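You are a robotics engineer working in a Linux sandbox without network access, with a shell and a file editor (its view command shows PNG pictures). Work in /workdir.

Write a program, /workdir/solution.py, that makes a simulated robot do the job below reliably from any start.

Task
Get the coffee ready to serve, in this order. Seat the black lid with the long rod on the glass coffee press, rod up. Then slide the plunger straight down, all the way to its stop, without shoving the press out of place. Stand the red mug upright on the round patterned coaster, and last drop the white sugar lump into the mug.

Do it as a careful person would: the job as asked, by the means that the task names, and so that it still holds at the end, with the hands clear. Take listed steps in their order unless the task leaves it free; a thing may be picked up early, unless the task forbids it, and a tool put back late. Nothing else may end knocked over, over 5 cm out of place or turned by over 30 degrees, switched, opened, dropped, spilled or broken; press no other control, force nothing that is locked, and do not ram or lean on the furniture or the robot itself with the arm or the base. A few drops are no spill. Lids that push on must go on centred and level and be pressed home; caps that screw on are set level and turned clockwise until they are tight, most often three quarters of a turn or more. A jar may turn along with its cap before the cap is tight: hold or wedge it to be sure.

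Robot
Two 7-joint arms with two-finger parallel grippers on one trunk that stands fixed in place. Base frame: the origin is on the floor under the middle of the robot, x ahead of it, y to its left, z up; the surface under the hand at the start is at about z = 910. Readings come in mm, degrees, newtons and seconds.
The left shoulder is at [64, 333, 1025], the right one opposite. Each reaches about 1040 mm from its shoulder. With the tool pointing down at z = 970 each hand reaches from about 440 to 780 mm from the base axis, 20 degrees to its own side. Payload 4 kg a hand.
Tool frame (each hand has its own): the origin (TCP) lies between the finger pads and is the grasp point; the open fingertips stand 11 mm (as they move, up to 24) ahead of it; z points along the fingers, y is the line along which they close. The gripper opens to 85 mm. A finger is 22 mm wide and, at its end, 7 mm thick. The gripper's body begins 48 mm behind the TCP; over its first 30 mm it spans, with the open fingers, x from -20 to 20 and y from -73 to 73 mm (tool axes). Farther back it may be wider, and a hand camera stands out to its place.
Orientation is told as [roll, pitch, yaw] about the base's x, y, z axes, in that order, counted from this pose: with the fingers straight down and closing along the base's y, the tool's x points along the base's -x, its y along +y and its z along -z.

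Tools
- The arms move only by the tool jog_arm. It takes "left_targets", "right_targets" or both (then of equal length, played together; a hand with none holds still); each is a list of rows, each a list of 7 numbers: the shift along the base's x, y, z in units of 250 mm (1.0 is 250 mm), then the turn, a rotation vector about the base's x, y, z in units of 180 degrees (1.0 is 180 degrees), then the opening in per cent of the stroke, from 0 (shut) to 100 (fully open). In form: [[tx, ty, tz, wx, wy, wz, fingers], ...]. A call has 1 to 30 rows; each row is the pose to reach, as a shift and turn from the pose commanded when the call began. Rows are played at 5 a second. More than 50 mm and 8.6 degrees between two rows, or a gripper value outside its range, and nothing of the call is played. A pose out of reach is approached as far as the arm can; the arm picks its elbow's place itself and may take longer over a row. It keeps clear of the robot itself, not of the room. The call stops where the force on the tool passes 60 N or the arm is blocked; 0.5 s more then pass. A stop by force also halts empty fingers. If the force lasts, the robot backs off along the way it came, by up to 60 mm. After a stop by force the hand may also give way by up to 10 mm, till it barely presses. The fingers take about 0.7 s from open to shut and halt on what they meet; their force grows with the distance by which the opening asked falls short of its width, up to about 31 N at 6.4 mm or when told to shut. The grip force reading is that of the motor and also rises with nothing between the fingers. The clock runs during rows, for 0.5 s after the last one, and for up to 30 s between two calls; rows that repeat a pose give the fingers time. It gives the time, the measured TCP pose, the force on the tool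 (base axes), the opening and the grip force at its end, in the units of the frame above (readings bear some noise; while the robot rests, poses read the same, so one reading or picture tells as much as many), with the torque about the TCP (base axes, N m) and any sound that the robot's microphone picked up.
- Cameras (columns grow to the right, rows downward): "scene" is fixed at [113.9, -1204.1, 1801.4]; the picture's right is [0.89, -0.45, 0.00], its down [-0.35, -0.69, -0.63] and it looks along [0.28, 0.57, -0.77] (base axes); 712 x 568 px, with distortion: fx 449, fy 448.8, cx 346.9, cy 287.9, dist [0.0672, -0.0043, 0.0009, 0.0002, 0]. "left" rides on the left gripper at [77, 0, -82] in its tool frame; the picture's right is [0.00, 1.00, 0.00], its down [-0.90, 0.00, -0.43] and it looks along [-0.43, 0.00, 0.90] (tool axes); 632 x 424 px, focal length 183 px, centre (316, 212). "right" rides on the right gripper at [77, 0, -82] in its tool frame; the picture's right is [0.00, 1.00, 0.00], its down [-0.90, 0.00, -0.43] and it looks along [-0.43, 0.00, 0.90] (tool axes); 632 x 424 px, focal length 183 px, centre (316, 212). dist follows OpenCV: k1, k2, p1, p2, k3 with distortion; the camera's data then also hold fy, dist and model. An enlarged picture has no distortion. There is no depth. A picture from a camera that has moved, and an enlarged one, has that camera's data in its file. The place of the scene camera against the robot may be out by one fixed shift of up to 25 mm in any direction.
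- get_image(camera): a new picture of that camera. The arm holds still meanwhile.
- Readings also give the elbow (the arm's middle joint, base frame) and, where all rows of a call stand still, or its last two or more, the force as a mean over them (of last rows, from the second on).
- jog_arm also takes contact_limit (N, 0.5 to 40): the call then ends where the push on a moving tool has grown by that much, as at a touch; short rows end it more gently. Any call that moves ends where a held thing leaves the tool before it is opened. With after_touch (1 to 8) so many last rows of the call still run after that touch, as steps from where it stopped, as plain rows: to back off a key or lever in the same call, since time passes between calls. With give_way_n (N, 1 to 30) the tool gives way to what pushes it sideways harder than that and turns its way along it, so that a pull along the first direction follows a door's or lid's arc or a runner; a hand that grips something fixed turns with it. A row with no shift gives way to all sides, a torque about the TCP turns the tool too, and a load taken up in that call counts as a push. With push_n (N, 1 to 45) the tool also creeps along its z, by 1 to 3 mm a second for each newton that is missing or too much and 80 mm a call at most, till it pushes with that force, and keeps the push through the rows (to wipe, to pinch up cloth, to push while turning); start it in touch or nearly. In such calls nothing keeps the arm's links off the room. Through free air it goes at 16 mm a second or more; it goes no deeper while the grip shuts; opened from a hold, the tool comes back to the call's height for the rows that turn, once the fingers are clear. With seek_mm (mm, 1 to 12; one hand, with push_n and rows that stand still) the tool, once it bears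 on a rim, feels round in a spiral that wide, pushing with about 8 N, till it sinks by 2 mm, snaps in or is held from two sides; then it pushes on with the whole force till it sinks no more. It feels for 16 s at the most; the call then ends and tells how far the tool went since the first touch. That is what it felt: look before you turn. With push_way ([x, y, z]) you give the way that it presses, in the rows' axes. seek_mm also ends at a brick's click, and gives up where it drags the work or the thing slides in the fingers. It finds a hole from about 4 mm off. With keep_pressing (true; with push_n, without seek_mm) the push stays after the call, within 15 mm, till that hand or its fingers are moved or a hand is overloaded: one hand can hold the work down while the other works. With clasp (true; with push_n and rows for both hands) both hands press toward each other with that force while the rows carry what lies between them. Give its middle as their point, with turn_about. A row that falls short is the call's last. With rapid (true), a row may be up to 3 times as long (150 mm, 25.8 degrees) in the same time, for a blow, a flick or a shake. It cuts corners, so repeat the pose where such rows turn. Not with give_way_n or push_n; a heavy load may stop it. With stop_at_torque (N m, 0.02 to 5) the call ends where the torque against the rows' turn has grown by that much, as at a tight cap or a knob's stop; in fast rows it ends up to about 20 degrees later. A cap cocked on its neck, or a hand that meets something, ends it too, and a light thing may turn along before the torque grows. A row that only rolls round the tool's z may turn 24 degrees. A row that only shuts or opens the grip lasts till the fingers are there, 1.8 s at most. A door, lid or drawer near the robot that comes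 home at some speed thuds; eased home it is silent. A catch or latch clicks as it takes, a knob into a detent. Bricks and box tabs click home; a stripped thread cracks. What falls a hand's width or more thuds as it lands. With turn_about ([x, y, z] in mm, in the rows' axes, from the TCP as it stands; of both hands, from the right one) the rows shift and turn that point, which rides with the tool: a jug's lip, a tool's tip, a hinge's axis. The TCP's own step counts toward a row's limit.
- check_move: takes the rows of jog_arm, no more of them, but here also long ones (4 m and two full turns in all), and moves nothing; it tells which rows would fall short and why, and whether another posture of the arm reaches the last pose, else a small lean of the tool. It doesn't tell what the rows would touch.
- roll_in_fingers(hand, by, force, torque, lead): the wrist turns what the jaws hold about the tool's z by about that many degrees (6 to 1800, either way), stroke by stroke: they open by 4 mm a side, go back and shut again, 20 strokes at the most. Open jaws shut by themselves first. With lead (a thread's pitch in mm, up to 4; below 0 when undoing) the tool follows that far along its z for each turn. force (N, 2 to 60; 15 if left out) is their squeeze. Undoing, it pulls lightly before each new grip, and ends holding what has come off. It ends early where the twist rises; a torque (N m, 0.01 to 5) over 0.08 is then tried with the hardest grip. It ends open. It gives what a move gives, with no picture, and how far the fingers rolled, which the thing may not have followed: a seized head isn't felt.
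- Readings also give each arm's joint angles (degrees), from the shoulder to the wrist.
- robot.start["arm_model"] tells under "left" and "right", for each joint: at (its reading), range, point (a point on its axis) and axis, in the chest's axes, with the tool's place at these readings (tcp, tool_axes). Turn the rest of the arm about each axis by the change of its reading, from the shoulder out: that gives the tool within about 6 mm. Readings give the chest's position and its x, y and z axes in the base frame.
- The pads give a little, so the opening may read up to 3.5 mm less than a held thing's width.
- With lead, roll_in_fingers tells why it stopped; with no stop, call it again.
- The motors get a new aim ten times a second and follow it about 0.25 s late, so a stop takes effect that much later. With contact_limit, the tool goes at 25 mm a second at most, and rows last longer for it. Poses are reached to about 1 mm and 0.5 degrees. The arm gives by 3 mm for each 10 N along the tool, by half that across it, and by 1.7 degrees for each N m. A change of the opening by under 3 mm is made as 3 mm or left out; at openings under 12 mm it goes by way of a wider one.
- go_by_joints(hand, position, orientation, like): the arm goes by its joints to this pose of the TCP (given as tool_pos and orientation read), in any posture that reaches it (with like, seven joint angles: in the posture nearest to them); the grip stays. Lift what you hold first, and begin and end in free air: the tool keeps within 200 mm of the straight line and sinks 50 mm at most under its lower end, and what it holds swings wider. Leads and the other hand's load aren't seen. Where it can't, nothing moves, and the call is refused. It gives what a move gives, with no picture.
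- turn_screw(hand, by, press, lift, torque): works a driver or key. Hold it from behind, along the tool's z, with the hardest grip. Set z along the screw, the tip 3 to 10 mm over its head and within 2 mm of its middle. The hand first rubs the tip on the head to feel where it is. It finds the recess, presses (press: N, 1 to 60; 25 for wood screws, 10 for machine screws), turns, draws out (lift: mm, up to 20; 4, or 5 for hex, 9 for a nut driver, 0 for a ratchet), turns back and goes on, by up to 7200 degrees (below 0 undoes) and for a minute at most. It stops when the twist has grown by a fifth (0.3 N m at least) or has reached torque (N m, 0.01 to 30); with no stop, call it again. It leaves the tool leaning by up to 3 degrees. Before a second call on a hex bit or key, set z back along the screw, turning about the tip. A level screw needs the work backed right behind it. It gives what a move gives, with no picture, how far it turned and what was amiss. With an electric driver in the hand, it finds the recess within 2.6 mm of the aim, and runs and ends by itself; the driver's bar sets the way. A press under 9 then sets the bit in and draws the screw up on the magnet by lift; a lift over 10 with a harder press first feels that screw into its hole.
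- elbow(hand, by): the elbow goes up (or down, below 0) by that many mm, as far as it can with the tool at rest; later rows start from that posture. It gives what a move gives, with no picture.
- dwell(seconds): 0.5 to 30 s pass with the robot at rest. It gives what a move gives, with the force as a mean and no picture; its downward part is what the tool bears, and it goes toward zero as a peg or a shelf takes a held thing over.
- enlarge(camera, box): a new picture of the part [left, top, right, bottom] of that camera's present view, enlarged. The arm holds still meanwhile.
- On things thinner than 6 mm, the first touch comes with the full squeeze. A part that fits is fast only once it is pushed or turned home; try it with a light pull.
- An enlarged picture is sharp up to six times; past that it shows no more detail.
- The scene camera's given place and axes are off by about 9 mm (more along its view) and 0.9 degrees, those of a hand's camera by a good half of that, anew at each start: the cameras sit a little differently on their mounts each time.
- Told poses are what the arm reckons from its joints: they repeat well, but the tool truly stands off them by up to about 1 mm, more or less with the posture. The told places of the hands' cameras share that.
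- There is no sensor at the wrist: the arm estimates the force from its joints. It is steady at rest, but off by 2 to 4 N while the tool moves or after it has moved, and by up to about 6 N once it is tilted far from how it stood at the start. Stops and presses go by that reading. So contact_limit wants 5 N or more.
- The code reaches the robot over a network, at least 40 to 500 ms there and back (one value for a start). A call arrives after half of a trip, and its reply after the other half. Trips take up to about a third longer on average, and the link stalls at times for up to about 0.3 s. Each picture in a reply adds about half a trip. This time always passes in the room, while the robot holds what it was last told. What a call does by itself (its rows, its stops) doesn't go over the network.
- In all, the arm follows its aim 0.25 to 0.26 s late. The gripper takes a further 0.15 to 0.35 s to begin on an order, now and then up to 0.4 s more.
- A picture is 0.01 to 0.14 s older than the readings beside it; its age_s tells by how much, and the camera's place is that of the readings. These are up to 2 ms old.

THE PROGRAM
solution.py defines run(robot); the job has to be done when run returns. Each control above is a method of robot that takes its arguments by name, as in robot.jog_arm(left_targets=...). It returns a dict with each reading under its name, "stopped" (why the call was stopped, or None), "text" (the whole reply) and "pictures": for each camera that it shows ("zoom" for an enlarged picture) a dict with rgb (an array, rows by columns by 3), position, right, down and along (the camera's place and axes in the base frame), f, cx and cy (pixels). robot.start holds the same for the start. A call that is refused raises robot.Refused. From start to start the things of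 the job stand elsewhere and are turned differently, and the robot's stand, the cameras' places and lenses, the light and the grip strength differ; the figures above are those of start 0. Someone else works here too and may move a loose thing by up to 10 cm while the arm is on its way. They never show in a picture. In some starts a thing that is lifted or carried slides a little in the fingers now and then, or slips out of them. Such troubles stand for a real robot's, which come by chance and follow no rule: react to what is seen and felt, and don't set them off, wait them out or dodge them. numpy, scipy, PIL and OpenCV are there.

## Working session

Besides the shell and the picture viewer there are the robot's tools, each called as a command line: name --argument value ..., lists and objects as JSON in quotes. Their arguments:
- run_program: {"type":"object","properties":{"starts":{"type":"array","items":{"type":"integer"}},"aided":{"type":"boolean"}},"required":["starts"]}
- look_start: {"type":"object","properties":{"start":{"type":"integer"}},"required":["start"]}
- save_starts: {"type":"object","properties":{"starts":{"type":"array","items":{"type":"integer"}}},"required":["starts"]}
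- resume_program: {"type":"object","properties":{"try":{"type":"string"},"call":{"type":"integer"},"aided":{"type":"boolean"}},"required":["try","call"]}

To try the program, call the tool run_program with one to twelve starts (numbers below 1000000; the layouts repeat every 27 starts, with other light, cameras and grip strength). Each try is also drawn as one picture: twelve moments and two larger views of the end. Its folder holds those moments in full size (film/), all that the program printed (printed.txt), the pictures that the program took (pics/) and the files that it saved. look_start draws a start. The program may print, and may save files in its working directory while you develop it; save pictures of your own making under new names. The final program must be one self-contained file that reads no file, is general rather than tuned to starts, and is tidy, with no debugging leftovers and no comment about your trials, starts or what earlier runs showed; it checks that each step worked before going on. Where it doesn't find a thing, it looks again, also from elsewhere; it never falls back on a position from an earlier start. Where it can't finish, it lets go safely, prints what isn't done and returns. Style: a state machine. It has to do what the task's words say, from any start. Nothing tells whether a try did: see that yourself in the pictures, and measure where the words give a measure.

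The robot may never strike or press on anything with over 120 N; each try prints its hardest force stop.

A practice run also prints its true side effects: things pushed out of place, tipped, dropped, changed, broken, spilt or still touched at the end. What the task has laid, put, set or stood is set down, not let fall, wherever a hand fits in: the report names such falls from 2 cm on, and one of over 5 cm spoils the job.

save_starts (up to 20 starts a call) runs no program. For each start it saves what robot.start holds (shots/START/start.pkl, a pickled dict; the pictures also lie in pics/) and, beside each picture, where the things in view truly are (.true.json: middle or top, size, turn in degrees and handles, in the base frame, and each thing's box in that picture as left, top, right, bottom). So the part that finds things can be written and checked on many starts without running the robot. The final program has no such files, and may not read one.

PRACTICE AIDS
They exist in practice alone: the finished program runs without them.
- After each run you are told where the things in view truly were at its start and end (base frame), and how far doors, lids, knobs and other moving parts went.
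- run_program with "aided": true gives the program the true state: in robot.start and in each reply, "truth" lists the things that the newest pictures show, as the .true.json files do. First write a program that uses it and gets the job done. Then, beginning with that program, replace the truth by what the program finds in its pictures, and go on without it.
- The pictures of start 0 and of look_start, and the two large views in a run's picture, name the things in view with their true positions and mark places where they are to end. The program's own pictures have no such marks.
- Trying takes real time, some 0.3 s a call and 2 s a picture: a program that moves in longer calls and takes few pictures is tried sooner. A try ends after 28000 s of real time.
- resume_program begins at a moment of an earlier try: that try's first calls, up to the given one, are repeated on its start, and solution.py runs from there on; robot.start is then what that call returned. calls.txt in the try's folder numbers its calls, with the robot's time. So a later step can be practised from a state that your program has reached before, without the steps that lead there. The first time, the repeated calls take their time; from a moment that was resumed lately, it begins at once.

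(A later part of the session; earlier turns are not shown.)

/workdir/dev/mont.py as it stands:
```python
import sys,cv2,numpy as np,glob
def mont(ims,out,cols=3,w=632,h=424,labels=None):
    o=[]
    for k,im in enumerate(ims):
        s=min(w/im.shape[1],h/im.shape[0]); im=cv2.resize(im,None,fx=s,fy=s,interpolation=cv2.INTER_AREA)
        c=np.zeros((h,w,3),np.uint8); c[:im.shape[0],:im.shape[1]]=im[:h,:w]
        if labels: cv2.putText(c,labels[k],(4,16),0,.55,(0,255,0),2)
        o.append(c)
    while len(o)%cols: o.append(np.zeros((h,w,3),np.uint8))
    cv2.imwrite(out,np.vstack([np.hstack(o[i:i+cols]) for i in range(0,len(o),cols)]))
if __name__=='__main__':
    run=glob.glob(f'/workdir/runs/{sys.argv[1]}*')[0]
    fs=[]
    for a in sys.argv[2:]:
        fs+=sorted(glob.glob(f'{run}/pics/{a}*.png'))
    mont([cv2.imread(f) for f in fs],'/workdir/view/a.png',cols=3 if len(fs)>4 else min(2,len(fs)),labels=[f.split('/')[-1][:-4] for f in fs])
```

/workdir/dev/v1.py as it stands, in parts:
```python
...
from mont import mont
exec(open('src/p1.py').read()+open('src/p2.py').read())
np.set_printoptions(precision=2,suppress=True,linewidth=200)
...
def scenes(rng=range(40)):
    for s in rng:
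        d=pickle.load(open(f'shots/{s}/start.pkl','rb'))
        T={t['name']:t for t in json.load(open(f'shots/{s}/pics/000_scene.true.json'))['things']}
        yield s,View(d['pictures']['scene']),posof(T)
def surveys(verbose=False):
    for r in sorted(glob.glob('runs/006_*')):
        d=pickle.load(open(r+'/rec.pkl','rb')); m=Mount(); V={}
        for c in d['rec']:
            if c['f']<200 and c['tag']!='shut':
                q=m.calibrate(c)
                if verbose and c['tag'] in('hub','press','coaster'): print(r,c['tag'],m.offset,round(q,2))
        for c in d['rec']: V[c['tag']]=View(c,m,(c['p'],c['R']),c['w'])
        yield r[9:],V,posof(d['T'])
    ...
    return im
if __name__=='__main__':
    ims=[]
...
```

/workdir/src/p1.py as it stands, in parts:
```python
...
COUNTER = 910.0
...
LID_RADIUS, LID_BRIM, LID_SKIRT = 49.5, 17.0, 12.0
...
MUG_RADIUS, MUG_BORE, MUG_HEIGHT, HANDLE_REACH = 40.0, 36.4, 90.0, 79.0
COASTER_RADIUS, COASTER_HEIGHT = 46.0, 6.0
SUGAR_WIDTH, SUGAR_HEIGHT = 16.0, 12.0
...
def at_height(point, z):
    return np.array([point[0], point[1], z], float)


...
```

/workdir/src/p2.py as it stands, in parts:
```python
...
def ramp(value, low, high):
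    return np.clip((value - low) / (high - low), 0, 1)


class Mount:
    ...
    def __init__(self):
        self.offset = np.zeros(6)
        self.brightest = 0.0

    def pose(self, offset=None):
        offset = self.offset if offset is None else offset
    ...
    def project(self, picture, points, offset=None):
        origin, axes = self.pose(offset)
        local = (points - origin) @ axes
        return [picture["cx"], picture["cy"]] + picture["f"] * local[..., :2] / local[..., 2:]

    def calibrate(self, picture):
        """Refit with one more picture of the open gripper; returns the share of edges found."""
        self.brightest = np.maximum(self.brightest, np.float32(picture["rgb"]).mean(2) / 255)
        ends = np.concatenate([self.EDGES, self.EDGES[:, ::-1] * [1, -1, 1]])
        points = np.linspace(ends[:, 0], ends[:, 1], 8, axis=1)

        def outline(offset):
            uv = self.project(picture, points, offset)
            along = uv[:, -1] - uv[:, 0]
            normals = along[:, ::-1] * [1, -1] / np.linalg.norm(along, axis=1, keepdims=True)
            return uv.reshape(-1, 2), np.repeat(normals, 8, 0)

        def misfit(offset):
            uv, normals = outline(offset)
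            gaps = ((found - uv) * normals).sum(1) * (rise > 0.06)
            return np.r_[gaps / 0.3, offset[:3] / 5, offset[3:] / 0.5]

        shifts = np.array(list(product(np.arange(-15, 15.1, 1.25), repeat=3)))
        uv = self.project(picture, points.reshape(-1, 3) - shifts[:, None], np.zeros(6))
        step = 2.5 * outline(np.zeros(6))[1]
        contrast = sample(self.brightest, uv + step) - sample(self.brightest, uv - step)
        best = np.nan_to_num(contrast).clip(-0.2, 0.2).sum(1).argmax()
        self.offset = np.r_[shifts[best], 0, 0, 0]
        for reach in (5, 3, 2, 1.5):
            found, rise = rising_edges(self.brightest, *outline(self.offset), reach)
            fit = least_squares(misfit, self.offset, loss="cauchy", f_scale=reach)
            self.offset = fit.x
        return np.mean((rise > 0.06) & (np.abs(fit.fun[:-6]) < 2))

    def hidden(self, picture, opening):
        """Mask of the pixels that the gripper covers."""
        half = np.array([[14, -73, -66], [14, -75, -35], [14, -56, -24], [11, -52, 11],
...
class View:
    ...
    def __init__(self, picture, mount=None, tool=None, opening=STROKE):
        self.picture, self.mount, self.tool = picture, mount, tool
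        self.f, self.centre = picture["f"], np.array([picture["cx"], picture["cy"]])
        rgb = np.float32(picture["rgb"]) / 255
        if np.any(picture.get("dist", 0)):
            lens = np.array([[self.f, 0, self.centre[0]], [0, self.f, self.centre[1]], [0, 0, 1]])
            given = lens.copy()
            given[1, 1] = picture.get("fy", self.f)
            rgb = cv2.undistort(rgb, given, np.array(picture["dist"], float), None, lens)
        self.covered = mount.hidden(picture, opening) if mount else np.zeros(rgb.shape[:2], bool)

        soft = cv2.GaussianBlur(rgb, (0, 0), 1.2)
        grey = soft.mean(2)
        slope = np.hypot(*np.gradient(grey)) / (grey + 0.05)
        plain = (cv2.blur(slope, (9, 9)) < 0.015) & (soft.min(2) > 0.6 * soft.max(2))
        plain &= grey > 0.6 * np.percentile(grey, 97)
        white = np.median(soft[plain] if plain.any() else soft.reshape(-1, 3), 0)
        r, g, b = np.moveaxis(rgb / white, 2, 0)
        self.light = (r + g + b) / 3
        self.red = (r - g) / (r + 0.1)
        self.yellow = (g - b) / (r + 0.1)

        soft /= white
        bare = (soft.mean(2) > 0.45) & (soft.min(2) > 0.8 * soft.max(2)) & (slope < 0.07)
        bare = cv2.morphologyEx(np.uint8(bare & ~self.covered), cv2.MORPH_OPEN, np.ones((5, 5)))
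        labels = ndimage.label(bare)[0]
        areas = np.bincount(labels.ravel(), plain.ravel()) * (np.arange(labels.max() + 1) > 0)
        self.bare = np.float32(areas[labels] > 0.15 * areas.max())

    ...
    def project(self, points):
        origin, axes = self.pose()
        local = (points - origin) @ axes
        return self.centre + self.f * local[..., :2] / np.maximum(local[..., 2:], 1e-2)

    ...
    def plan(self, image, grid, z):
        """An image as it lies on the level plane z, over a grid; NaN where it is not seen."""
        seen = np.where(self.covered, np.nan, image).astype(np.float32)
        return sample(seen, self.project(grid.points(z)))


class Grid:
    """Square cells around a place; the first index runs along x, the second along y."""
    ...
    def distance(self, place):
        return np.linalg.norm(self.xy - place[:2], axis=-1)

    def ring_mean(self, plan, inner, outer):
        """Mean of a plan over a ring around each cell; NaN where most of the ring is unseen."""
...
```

View /workdir/view/a.png

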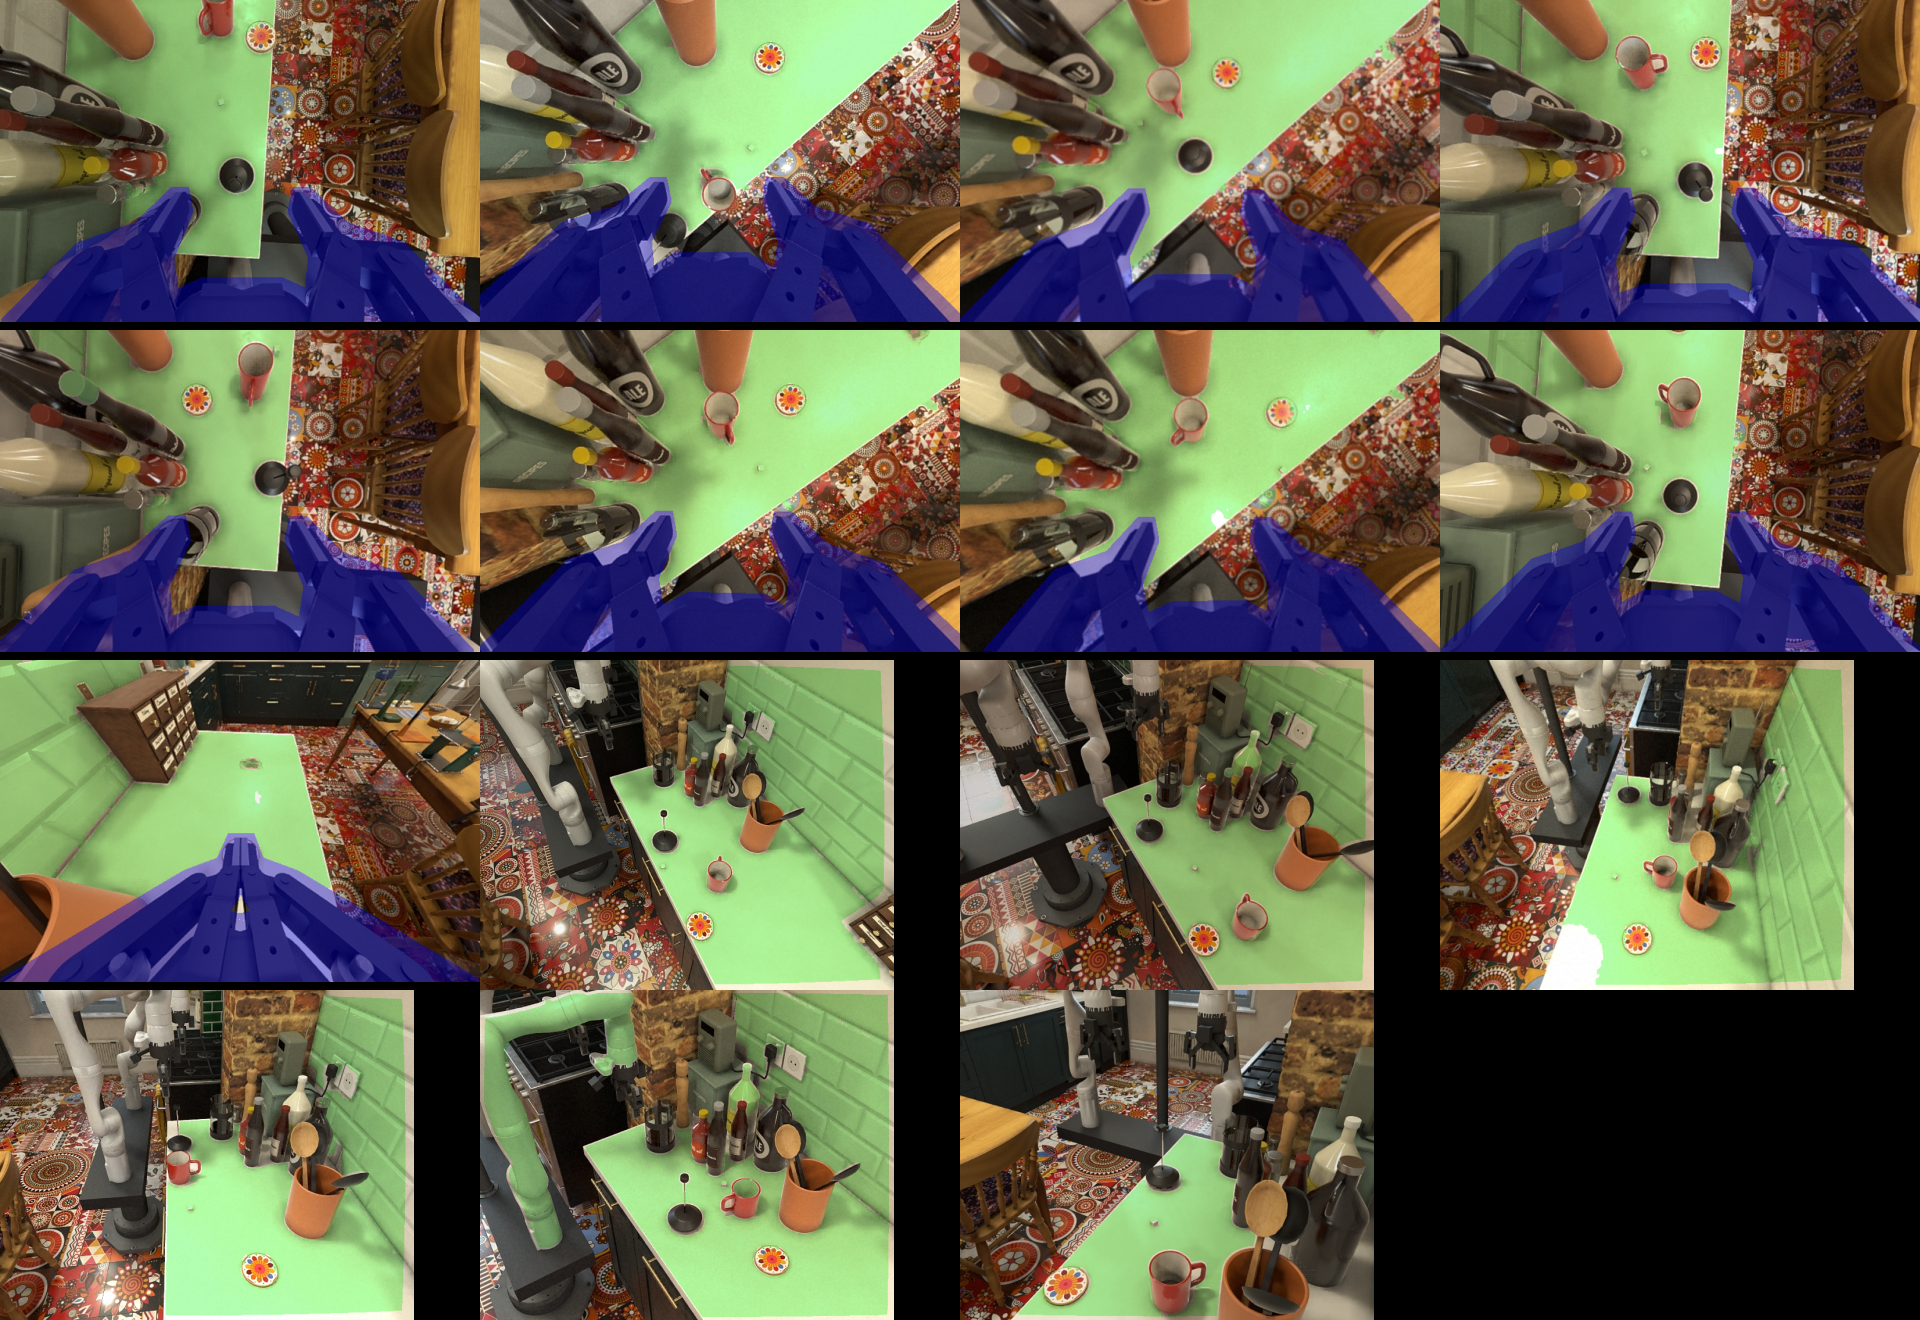

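```bash
cd /workdir; python3 - <<'E'
s=open('src/p2.py').read()
s=s.replace("""        soft /= white
        bare = (soft.mean(2) > 0.45) & (soft.min(2) > 0.8 * soft.max(2)) & (slope < 0.07)
        bare = cv2""","""        glare = soft.min(2) > 0.8
        soft /= white
        bare = (soft.mean(2) > 0.45) & (glare | (soft.min(2) > 0.8 * soft.max(2))) & (slope < 0.07)
        bare = cv2""")
s=s.replace("""            self.offset = fit.x
        return np.mean((rise > 0.06) & (np.abs(fit.fun[:-6]) < 2))
""","""            self.offset = fit.x
        self.quality = np.mean((rise > 0.06) & (np.abs(fit.fun[:-6]) < 2))
        if self.quality < 0.5:
            self.offset = np.zeros(6)
""").replace('''"""Refit with one more picture of the open gripper; returns the share of edges found."""''','''"""Refit with one more picture of the open gripper. The dark fingers stay where they
        are while the background changes, so the brightest of all pictures shows them best."""''').replace("""        self.brightest = 0.0
""","""        self.brightest = 0.0
        self.quality = 0.0
""")
open('src/p2.py','w').write(s)
E
sed -i 's/q=m.calibrate(c)/m.calibrate(c); q=m.quality/' dev/v1.py
cat > src/p3.py <<'E'

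# ------------------------------------------------------------------ finding things

def darkness(view):
    return ramp(view.light, 0.55, 0.35) * ramp(view.red, 0.4, 0.25)


def mug_colour(view):
    return ramp(view.red, 0.1, 0.25) * ramp(view.yellow - 0.45 * view.red, 0.06, 0.0)


def on_counter(view, grid, inner, outer):
    """How far bare counter surrounds each cell, as it does a thing that stands on it."""
    return ramp(grid.ring_mean(view.plan(view.bare, grid, COUNTER), inner, outer), 0.05, 0.4)


def lid_score(view, grid):
    z = COUNTER + LID_BRIM
    disc = grid.ring_mean(view.plan(darkness(view), grid, z), 0, 45)
    halo = grid.ring_mean(view.plan(view.bare, grid, z), 58, 68)
    above = grid.ring_mean(view.plan(darkness(view), grid, z), 56, 72)
    return ramp(disc, 0.5, 0.95) * ramp(halo, 0.2, 0.8) * ramp(above, 0.55, 0.2)


def mug_score(view, grid):
    z, red = COUNTER + MUG_HEIGHT, mug_colour(view)
    rim = grid.ring_mean(view.plan(cv2.dilate(red, np.ones((3, 3))), grid, z), 36, 42)
    pale = ramp(view.red, 0.25, 0.12) * ramp(view.light, 0.12, 0.25)
    inside = grid.ring_mean(view.plan(pale, grid, z), 0, 32)
    return ramp(rim, 0.3, 0.9) * ramp(inside, 0.6, 0.95) * on_counter(view, grid, 60, 110)


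def coaster_score(view, grid):
    z = COUNTER + COASTER_HEIGHT
    red, yellow = view.plan(view.red, grid, z), view.plan(view.yellow, grid, z)
    heart = grid.ring_mean(red - yellow, 0, 9) - grid.ring_mean(red - yellow, 16, 25)
    petals = grid.ring_mean(red + yellow, 14, 25) - grid.ring_mean(red + yellow, 38, 44)
    halo = grid.ring_mean(view.plan(view.bare, grid, z), 56, 68)
    return ramp(heart, 0.02, 0.2) * ramp(petals, 0.05, 0.3) * ramp(halo, 0.1, 0.6)


def press_score(view, grid):
    dark = darkness(view)
    body = np.mean([grid.ring_mean(view.plan(dark, grid, COUNTER + z), 0, 40)
                    for z in (10, 50, 90, 120)], 0)
    halo = grid.ring_mean(view.plan(view.bare, grid, COUNTER), 53, 63)
    return ramp(body, 0.5, 0.9) * ramp(halo, 0.1, 0.6)


def sugar_score(view, grid):
    z = COUNTER + SUGAR_HEIGHT
    light = view.plan(np.log(view.light + 0.05), grid, z)
    spot = grid.ring_mean(light, 0, 7) - grid.ring_mean(light, 10, 14)
    halo = grid.ring_mean(view.plan(view.bare, grid, z), 18, 26)
    colour = grid.ring_mean(view.plan(np.abs(view.red) + np.abs(view.yellow), grid, z), 0, 13)
    dark = grid.ring_mean(view.plan(darkness(view), grid, z), 0, 15)
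    return ramp(spot, 0.0, 0.15) * ramp(halo, 0.5, 0.8) * ramp(colour, 0.15, 0.08) * ramp(dark, 0.15, 0.05)

E
cat > dev/v2.py <<'E'
exec(open('dev/v1.py').read().split("if __name__")[0]+open('src/p3.py').read())
SC=dict(lid=lid_score,mug=mug_score,coaster=coaster_score,press=press_score,sugar=sugar_score)
def ev(s,g,p,tol):
    d=g.distance(p); 
    if np.isnan(s[d<tol]).all(): t=np.nan
    else: t=np.nanmax(s[d<tol])
    s=np.nan_to_num(s); f=np.where(d>70,s,0); i=np.unravel_index(f.argmax(),f.shape)
    return f"{t:.2f}/{f.max():.2f}"+(f"@{g.xy[i].astype(int).tolist()}".replace(' ','') if f.max()>.6*t else '')
if __name__=='__main__':
  for s,v,P in scenes(range(27)):
    g=Grid((600,0),1150,4); t=time.time()
    print(s,*[k[:2]+' '+ev(SC[k](v,g),g,P[k],45) for k in('lid','mug','coaster','press') if k in P])
  for n,V,P in surveys():
    g=Grid(V['hub'].tool[0],700,3); print(n)
    for k in SC:
        S=[SC[k](V[t],g) for t in('hub','press','lid','mug','sugar','coaster')]
        print('  ',k[:2],*[ev(s,g,P[k],20).split('@')[0] for s in S],'ALL',ev(np.nansum(S,0)/(np.isfinite(S).sum(0)+.5),g,P[k],20))
E
python3 dev/v2.py
```

```text
0 li 0.79/0.45 mu 1.00/0.21 co 1.00/0.44 pr 0.99/0.78@[350,-106]
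1 li 0.99/0.57 mu 1.00/0.23 co 1.00/0.74@[370,926] pr 1.00/0.83@[642,774]
2 li 0.79/0.35 mu 1.00/0.35 co 1.00/0.27 pr 0.69/0.69@[358,-134]
3 li 0.97/0.53 mu 1.00/0.37 co 1.00/0.45 pr 0.92/0.80@[590,570]
4 li 0.78/0.56@[386,450] mu 1.00/0.26 co 1.00/0.55 pr 0.98/0.85@[662,710]
5 li 0.72/0.65@[498,-326] mu 1.00/0.22 co 1.00/0.63@[1134,-266] pr 1.00/0.79@[358,-182]
6 li 1.00/0.62@[350,518] mu 1.00/0.34 co 1.00/0.76@[382,1034] pr 1.00/0.75@[198,362]
7 li 1.00/0.58 mu 1.00/0.22 co 1.00/0.61@[378,878] pr 1.00/0.82@[638,746]
8 li 0.85/0.60@[502,-322] mu 1.00/0.23 co 1.00/0.59 pr 1.00/0.80@[490,-358]
9 li 0.87/0.36 mu 0.98/0.31 co 1.00/0.30 pr 0.90/0.80@[522,570]
10 li 0.32/0.55@[510,-338] mu 1.00/0.17 co 1.00/0.19 pr 1.00/0.87@[506,-362]
11 li 1.00/0.45 mu 1.00/0.30 co 1.00/0.57 pr 0.99/0.79@[370,-174]
12 li 0.58/0.58@[542,-290] mu 1.00/0.25 co 1.00/0.60@[1082,-242] pr 1.00/0.79@[814,-574]
13 li 1.00/0.63@[478,-298] mu 1.00/0.29 co 1.00/0.61@[946,-226] pr 1.00/0.85@[742,-570]
14 li 0.88/0.56@[310,470] mu 1.00/0.26 co 1.00/0.87@[382,966] pr 1.00/0.80@[506,586]
15 li 0.99/0.62@[342,490] mu 0.97/0.18 co 1.00/0.87@[478,990] pr 1.00/0.68@[550,598]
16 li 0.56/0.56@[538,-274] mu 0.86/0.23 co 1.00/0.49 pr 1.00/0.90@[650,-470]
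17 li 0.67/0.08 mu 1.00/0.18 co 1.00/0.49 pr 0.68/0.55@[542,282]
18 li 0.68/0.35 mu 1.00/0.39 co 1.00/0.47 pr 0.66/0.61@[302,226]
19 li 0.34/0.57@[386,486] mu 1.00/0.23 co 1.00/0.32 pr 1.00/0.98@[570,586]
20 li 0.47/0.35@[354,526] mu 1.00/0.33 co 1.00/0.46 pr 0.89/0.81@[534,622]
21 li 0.73/0.29 mu 1.00/0.58 co 1.00/0.29 pr 0.47/0.65@[358,-118]
22 li 0.77/0.45 mu 1.00/0.18 co 1.00/0.48 pr 0.85/0.79@[382,-166]
23 li 0.78/0.59@[370,446] mu 1.00/0.18 co 1.00/0.51 pr 1.00/0.86@[554,542]
24 li 1.00/0.61@[342,478] mu 1.00/0.21 co 1.00/0.31 pr 0.97/0.77@[190,390]
25 li 0.60/0.28 mu 0.77/0.24 co 0.10/0.26@[242,-982] pr 0.56/0.66@[266,-486]
26 li 1.00/0.67@[386,450] mu 1.00/0.21 co 1.00/0.80@[498,950] pr 1.00/0.69@[590,558]
start1
   li 0.97/0.26 1.00/0.11 0.93/0.45 nan/0.00 1.00/0.25 nan/0.00 ALL 0.86/0.18
   mu nan/0.28 0.98/0.19 nan/0.40 1.00/0.23 1.00/0.20 1.00/0.28 ALL 0.88/0.11
   co 1.00/0.39 1.00/0.48 1.00/0.38 1.00/0.53 1.00/0.28 1.00/0.39 ALL 0.92/0.18
   pr nan/0.95 0.57/0.87 0.47/0.85 nan/0.00 nan/0.78 nan/0.00 ALL 0.38/0.64@[453,361]
   su 0.98/0.79 1.00/0.64 0.97/0.56 nan/0.81 0.92/1.00 0.00/0.92 ALL 0.86/0.43
start10
   li 0.29/0.53 0.76/0.13 0.84/0.62 0.30/0.59 nan/0.30 nan/0.72 ALL 0.53/0.48@[1024,-890]
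   mu 1.00/0.33 nan/0.37 1.00/0.24 1.00/0.23 1.00/0.45 nan/0.15 ALL 0.88/0.15
   co 1.00/0.37 1.00/0.16 1.00/0.30 1.00/0.25 1.00/0.35 1.00/0.16 ALL 0.92/0.20
   pr 1.00/0.76 0.59/0.69 0.85/0.62 0.81/0.57 nan/0.66 nan/1.00 ALL 0.62/0.67@[799,-1199]
   su 0.74/0.86 nan/0.62 0.53/0.80 0.65/0.78 0.25/0.47 nan/0.64 ALL 0.46/0.43@[874,-956]
start11
   li 1.00/0.41 nan/0.33 1.00/0.66 1.00/0.19 nan/0.19 0.99/1.00 ALL 0.89/0.67@[798,-1228]
   mu 1.00/0.37 0.98/0.25 0.98/0.47 1.00/0.16 1.00/0.30 0.63/0.25 ALL 0.90/0.12
   co 1.00/0.54 1.00/0.49 1.00/0.66 1.00/0.53 0.32/0.44 1.00/0.34 ALL 0.82/0.31
   pr 0.78/1.00 0.57/0.66 0.93/0.94 nan/0.79 nan/0.72 nan/0.70 ALL 0.61/0.69@[405,-628]
   su 0.74/0.74 0.65/0.81 1.00/0.57 0.21/0.90 0.94/0.91 nan/0.60 ALL 0.59/0.38@[297,-538]
start15
   li 0.93/0.68 1.00/0.11 0.95/0.32 1.00/0.25 0.92/0.22 nan/0.30 ALL 0.87/0.25
   mu 0.95/0.28 1.00/0.28 0.82/0.34 1.00/0.20 1.00/0.22 0.00/0.47 ALL 0.84/0.19
   co 1.00/0.28 1.00/0.39 0.21/0.34 1.00/0.48 1.00/0.57 1.00/0.64 ALL 0.80/0.20
   pr 0.69/0.87 0.57/0.83 0.26/0.87 nan/0.74 0.44/0.82 nan/0.19 ALL 0.32/0.58@[312,211]
   su 1.00/0.65 1.00/0.74 0.97/0.70 1.00/0.96 1.00/0.96 nan/0.86 ALL 0.90/0.42
start19
   li 0.78/0.36 0.64/0.11 0.58/0.27 nan/0.30 nan/0.08 nan/0.14 ALL 0.55/0.14
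   mu 1.00/0.35 1.00/0.25 1.00/0.39 1.00/0.32 0.98/0.33 1.00/0.50 ALL 0.92/0.20
   co 1.00/0.51 1.00/0.63 1.00/0.48 0.02/0.94 nan/0.37 1.00/0.45 ALL 0.89/0.25
   pr 0.49/0.91 0.59/0.82 nan/0.71 nan/0.56 nan/0.02 nan/0.42 ALL 0.34/0.56@[531,282]
   su 0.78/0.67 0.07/0.86 0.39/0.88 0.76/0.62 1.00/0.41 1.00/0.89 ALL 0.58/0.35@[1104,1011]
start2
   li nan/0.32 1.00/0.14 1.00/0.55 nan/0.25 nan/0.28 nan/0.45 ALL 0.80/0.30
   mu 1.00/0.25 1.00/0.30 1.00/0.36 1.00/0.14 1.00/0.28 nan/0.15 ALL 0.91/0.09
   co 1.00/0.65 nan/0.20 1.00/0.56 1.00/0.81 1.00/0.52 1.00/0.14 ALL 0.91/0.20
   pr 0.81/0.78 0.60/0.95 0.62/1.00 nan/0.74 nan/0.73 nan/1.00 ALL 0.43/0.70@[372,-305]
   su 0.88/0.67 nan/0.69 0.95/0.59 0.73/1.00 0.92/0.76 0.00/0.62 ALL 0.75/0.41
start25
   li nan/0.61 1.00/0.15 0.95/0.61 nan/0.18 nan/1.00 nan/0.57 ALL 0.78/0.34
   mu 1.00/0.34 0.94/0.28 1.00/0.37 1.00/0.16 1.00/0.27 nan/0.29 ALL 0.88/0.18
   co 1.00/0.31 nan/0.34 0.66/0.51 1.00/0.74 1.00/0.33 1.00/0.43 ALL 0.89/0.21
   pr 0.85/0.81 0.58/0.69 0.79/0.64 nan/0.63 nan/0.27 nan/0.91 ALL 0.49/0.61@[796,-1198]
   su 0.55/0.63 nan/1.00 0.36/0.75 0.36/0.97 0.62/0.77 0.02/0.80 ALL 0.31/0.45@[868,-1138]
start4
   li 0.96/0.51 0.97/0.22 0.94/0.38 1.00/0.20 0.98/0.81 nan/0.00 ALL 0.88/0.29
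   mu 1.00/0.25 1.00/0.15 1.00/0.19 1.00/0.14 1.00/0.12 nan/0.24 ALL 0.91/0.12
   co nan/0.28 1.00/0.30 nan/0.28 1.00/0.39 nan/0.36 1.00/0.05 ALL 0.86/0.12
   pr 0.80/0.98 0.59/0.83 0.24/0.89 nan/0.85 0.81/0.90 nan/0.00 ALL 0.38/0.59@[473,380]
   su 1.00/0.88 1.00/0.75 1.00/0.93 1.00/0.95 1.00/0.92 nan/0.93 ALL 0.91/0.45
```

```bash
cd /workdir; cat > dev/v3.py <<'E'
exec(open('dev/v2.py').read().split("if __name__")[0])
ims=[]
for n,V,P in surveys():
    if n not in('start1','start10','start11','start4'): continue
    for t in('hub','press','lid'):
        v=V[t]; u=v.project(at_height(P['press'],1000)).astype(int)
        im=cv2.copyMakeBorder(v.picture['rgb'][...,::-1],100,100,100,100,0)[u[1]+20:u[1]+180,max(0,u[0]+20):u[0]+180]
        ims.append(cv2.resize((255*(im/255)**.7).astype('u1'),(380,380),interpolation=cv2.INTER_CUBIC) if im.size else np.zeros((9,9,3),'u1'))
    ims.append((255*(V['press_zoom'].picture['rgb'][:,104:528,::-1]/255)**.7).astype('u1'))
    g=Grid(P['press'],190,1); b=np.nanmax([np.nan_to_num(V[t].plan(V[t].bare,g,910)) for t in('hub','press','lid','mug')],0)
    ims.append(cv2.circle(cv2.cvtColor((b[::-1,::-1]*255).astype('u1'),8),(190,190),47,(0,0,255)))
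mont(ims,'view/a.png',cols=5,w=380,h=380)
E
python3 dev/v3.py
```

```text
Traceback (most recent call last):
  File "/workdir/dev/v3.py", line 1, in <module>
    exec(open('dev/v2.py').read().split("if __name__")[0])
    ~~~~^^^^^^^^^^^^^^^^^^^^^^^^^^^^^^^^^^^^^^^^^^^^^^^^^^
  File "<string>", line 1
    exec(open('dev/v1.py').read().split("
                                        ^
SyntaxError: unterminated string literal (detected at line 1)
```

View /workdir/view/a.png

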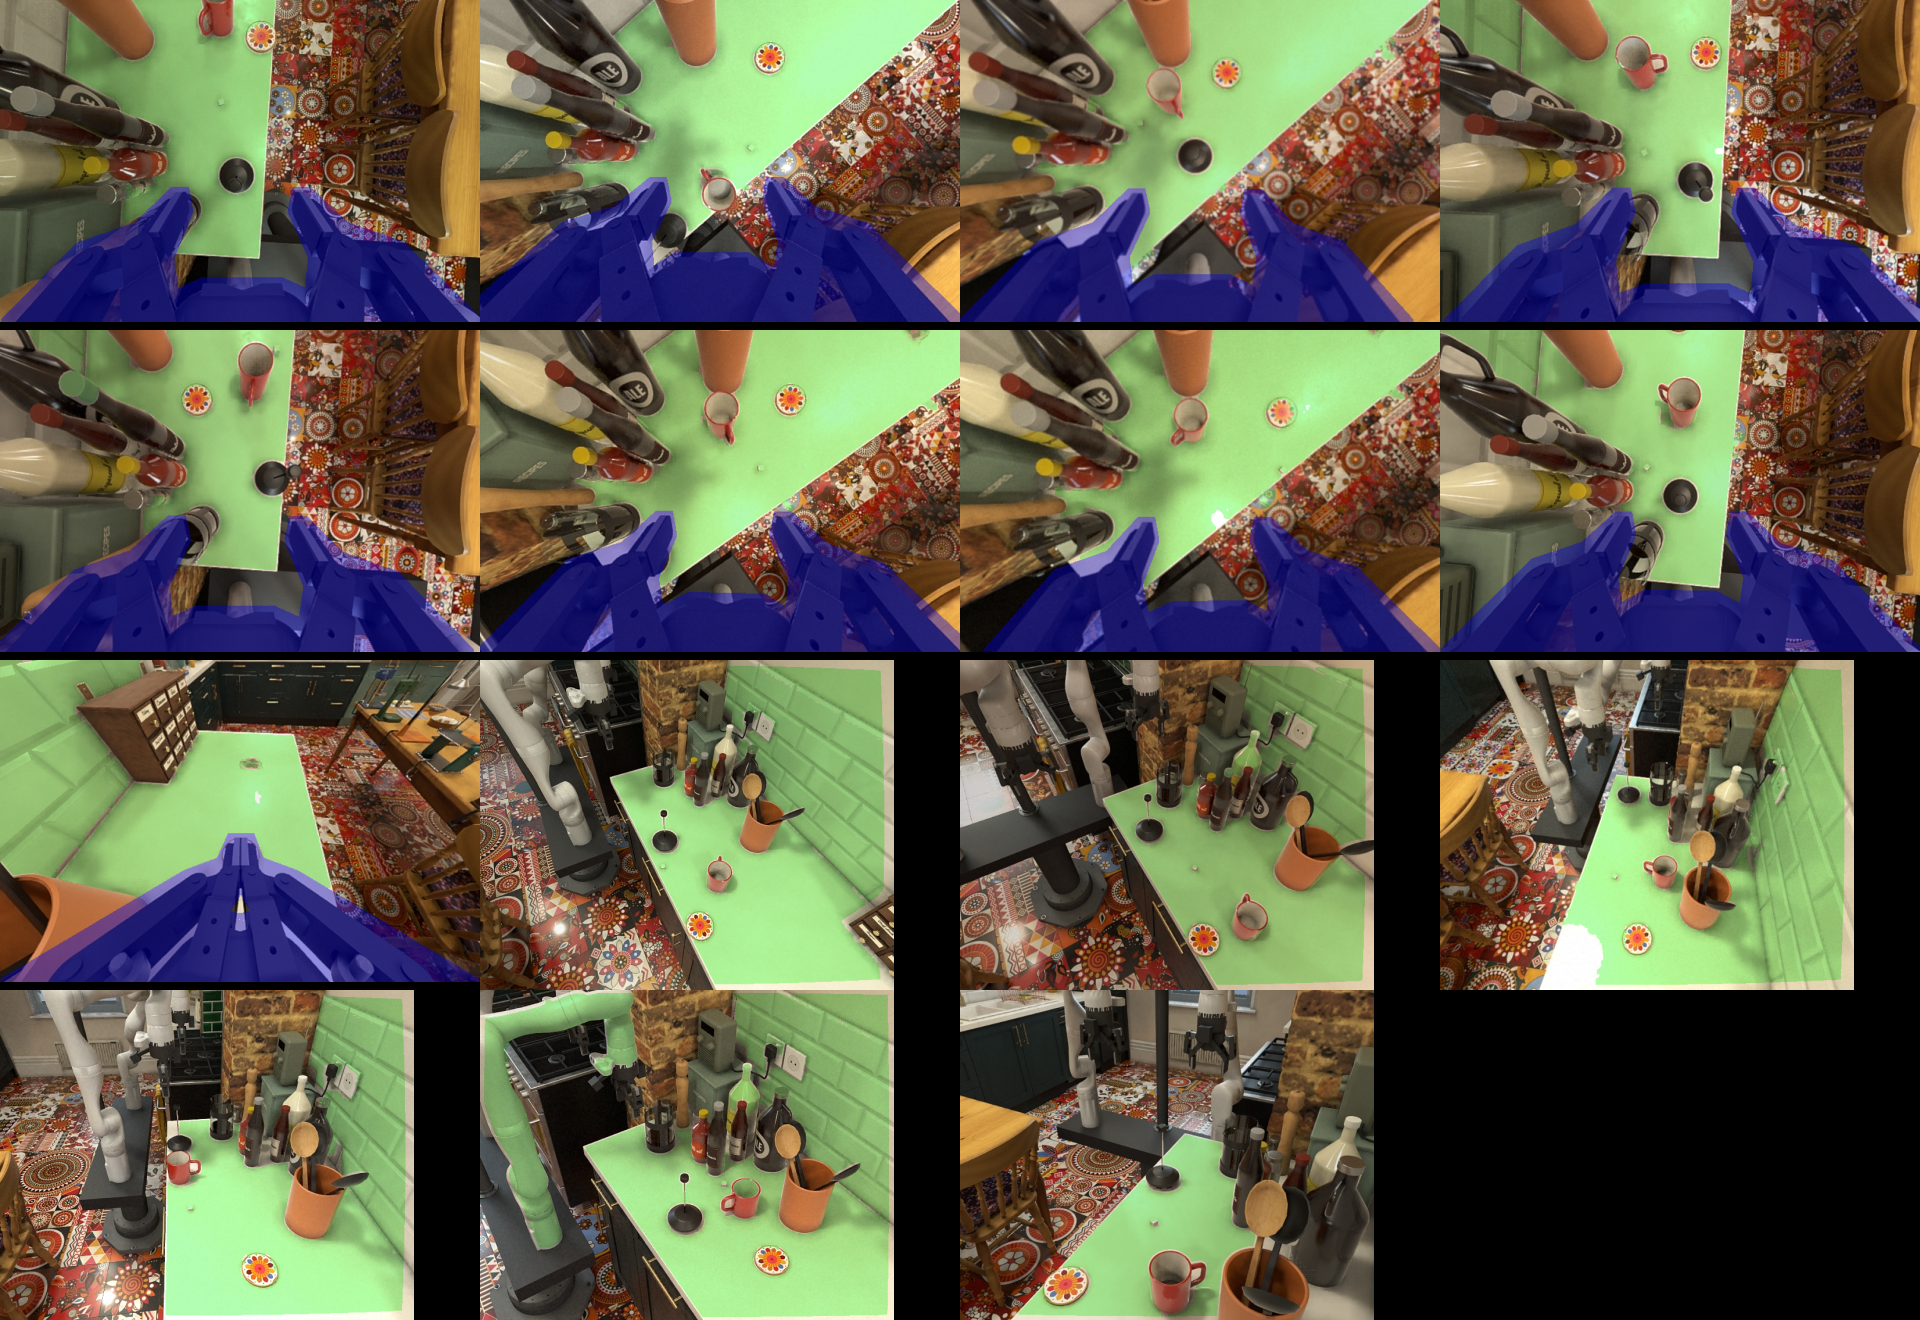

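```bash
cd /workdir; python3 - <<'E'
s=open('dev/v1.py').read().split("if __name__")[0].replace("exec(open('src/p1.py').read()+open('src/p2.py').read())","for _f in sorted(glob.glob('/workdir/src/p*.py')): exec(compile(open(_f).read(),_f,'exec'))")
t=open('dev/v2.py').read(); s+=t[t.index('def ev('):t.rindex("if __name__")]
open('dev/lib.py','w').write(s)
t=open('dev/v3.py').read().split('\n',1)[1]; open('dev/v3.py','w').write('from lib import *\n'+t)
E
rm dev/v1.py view/a.png; python3 dev/v3.py
```

```text
(no output)
```

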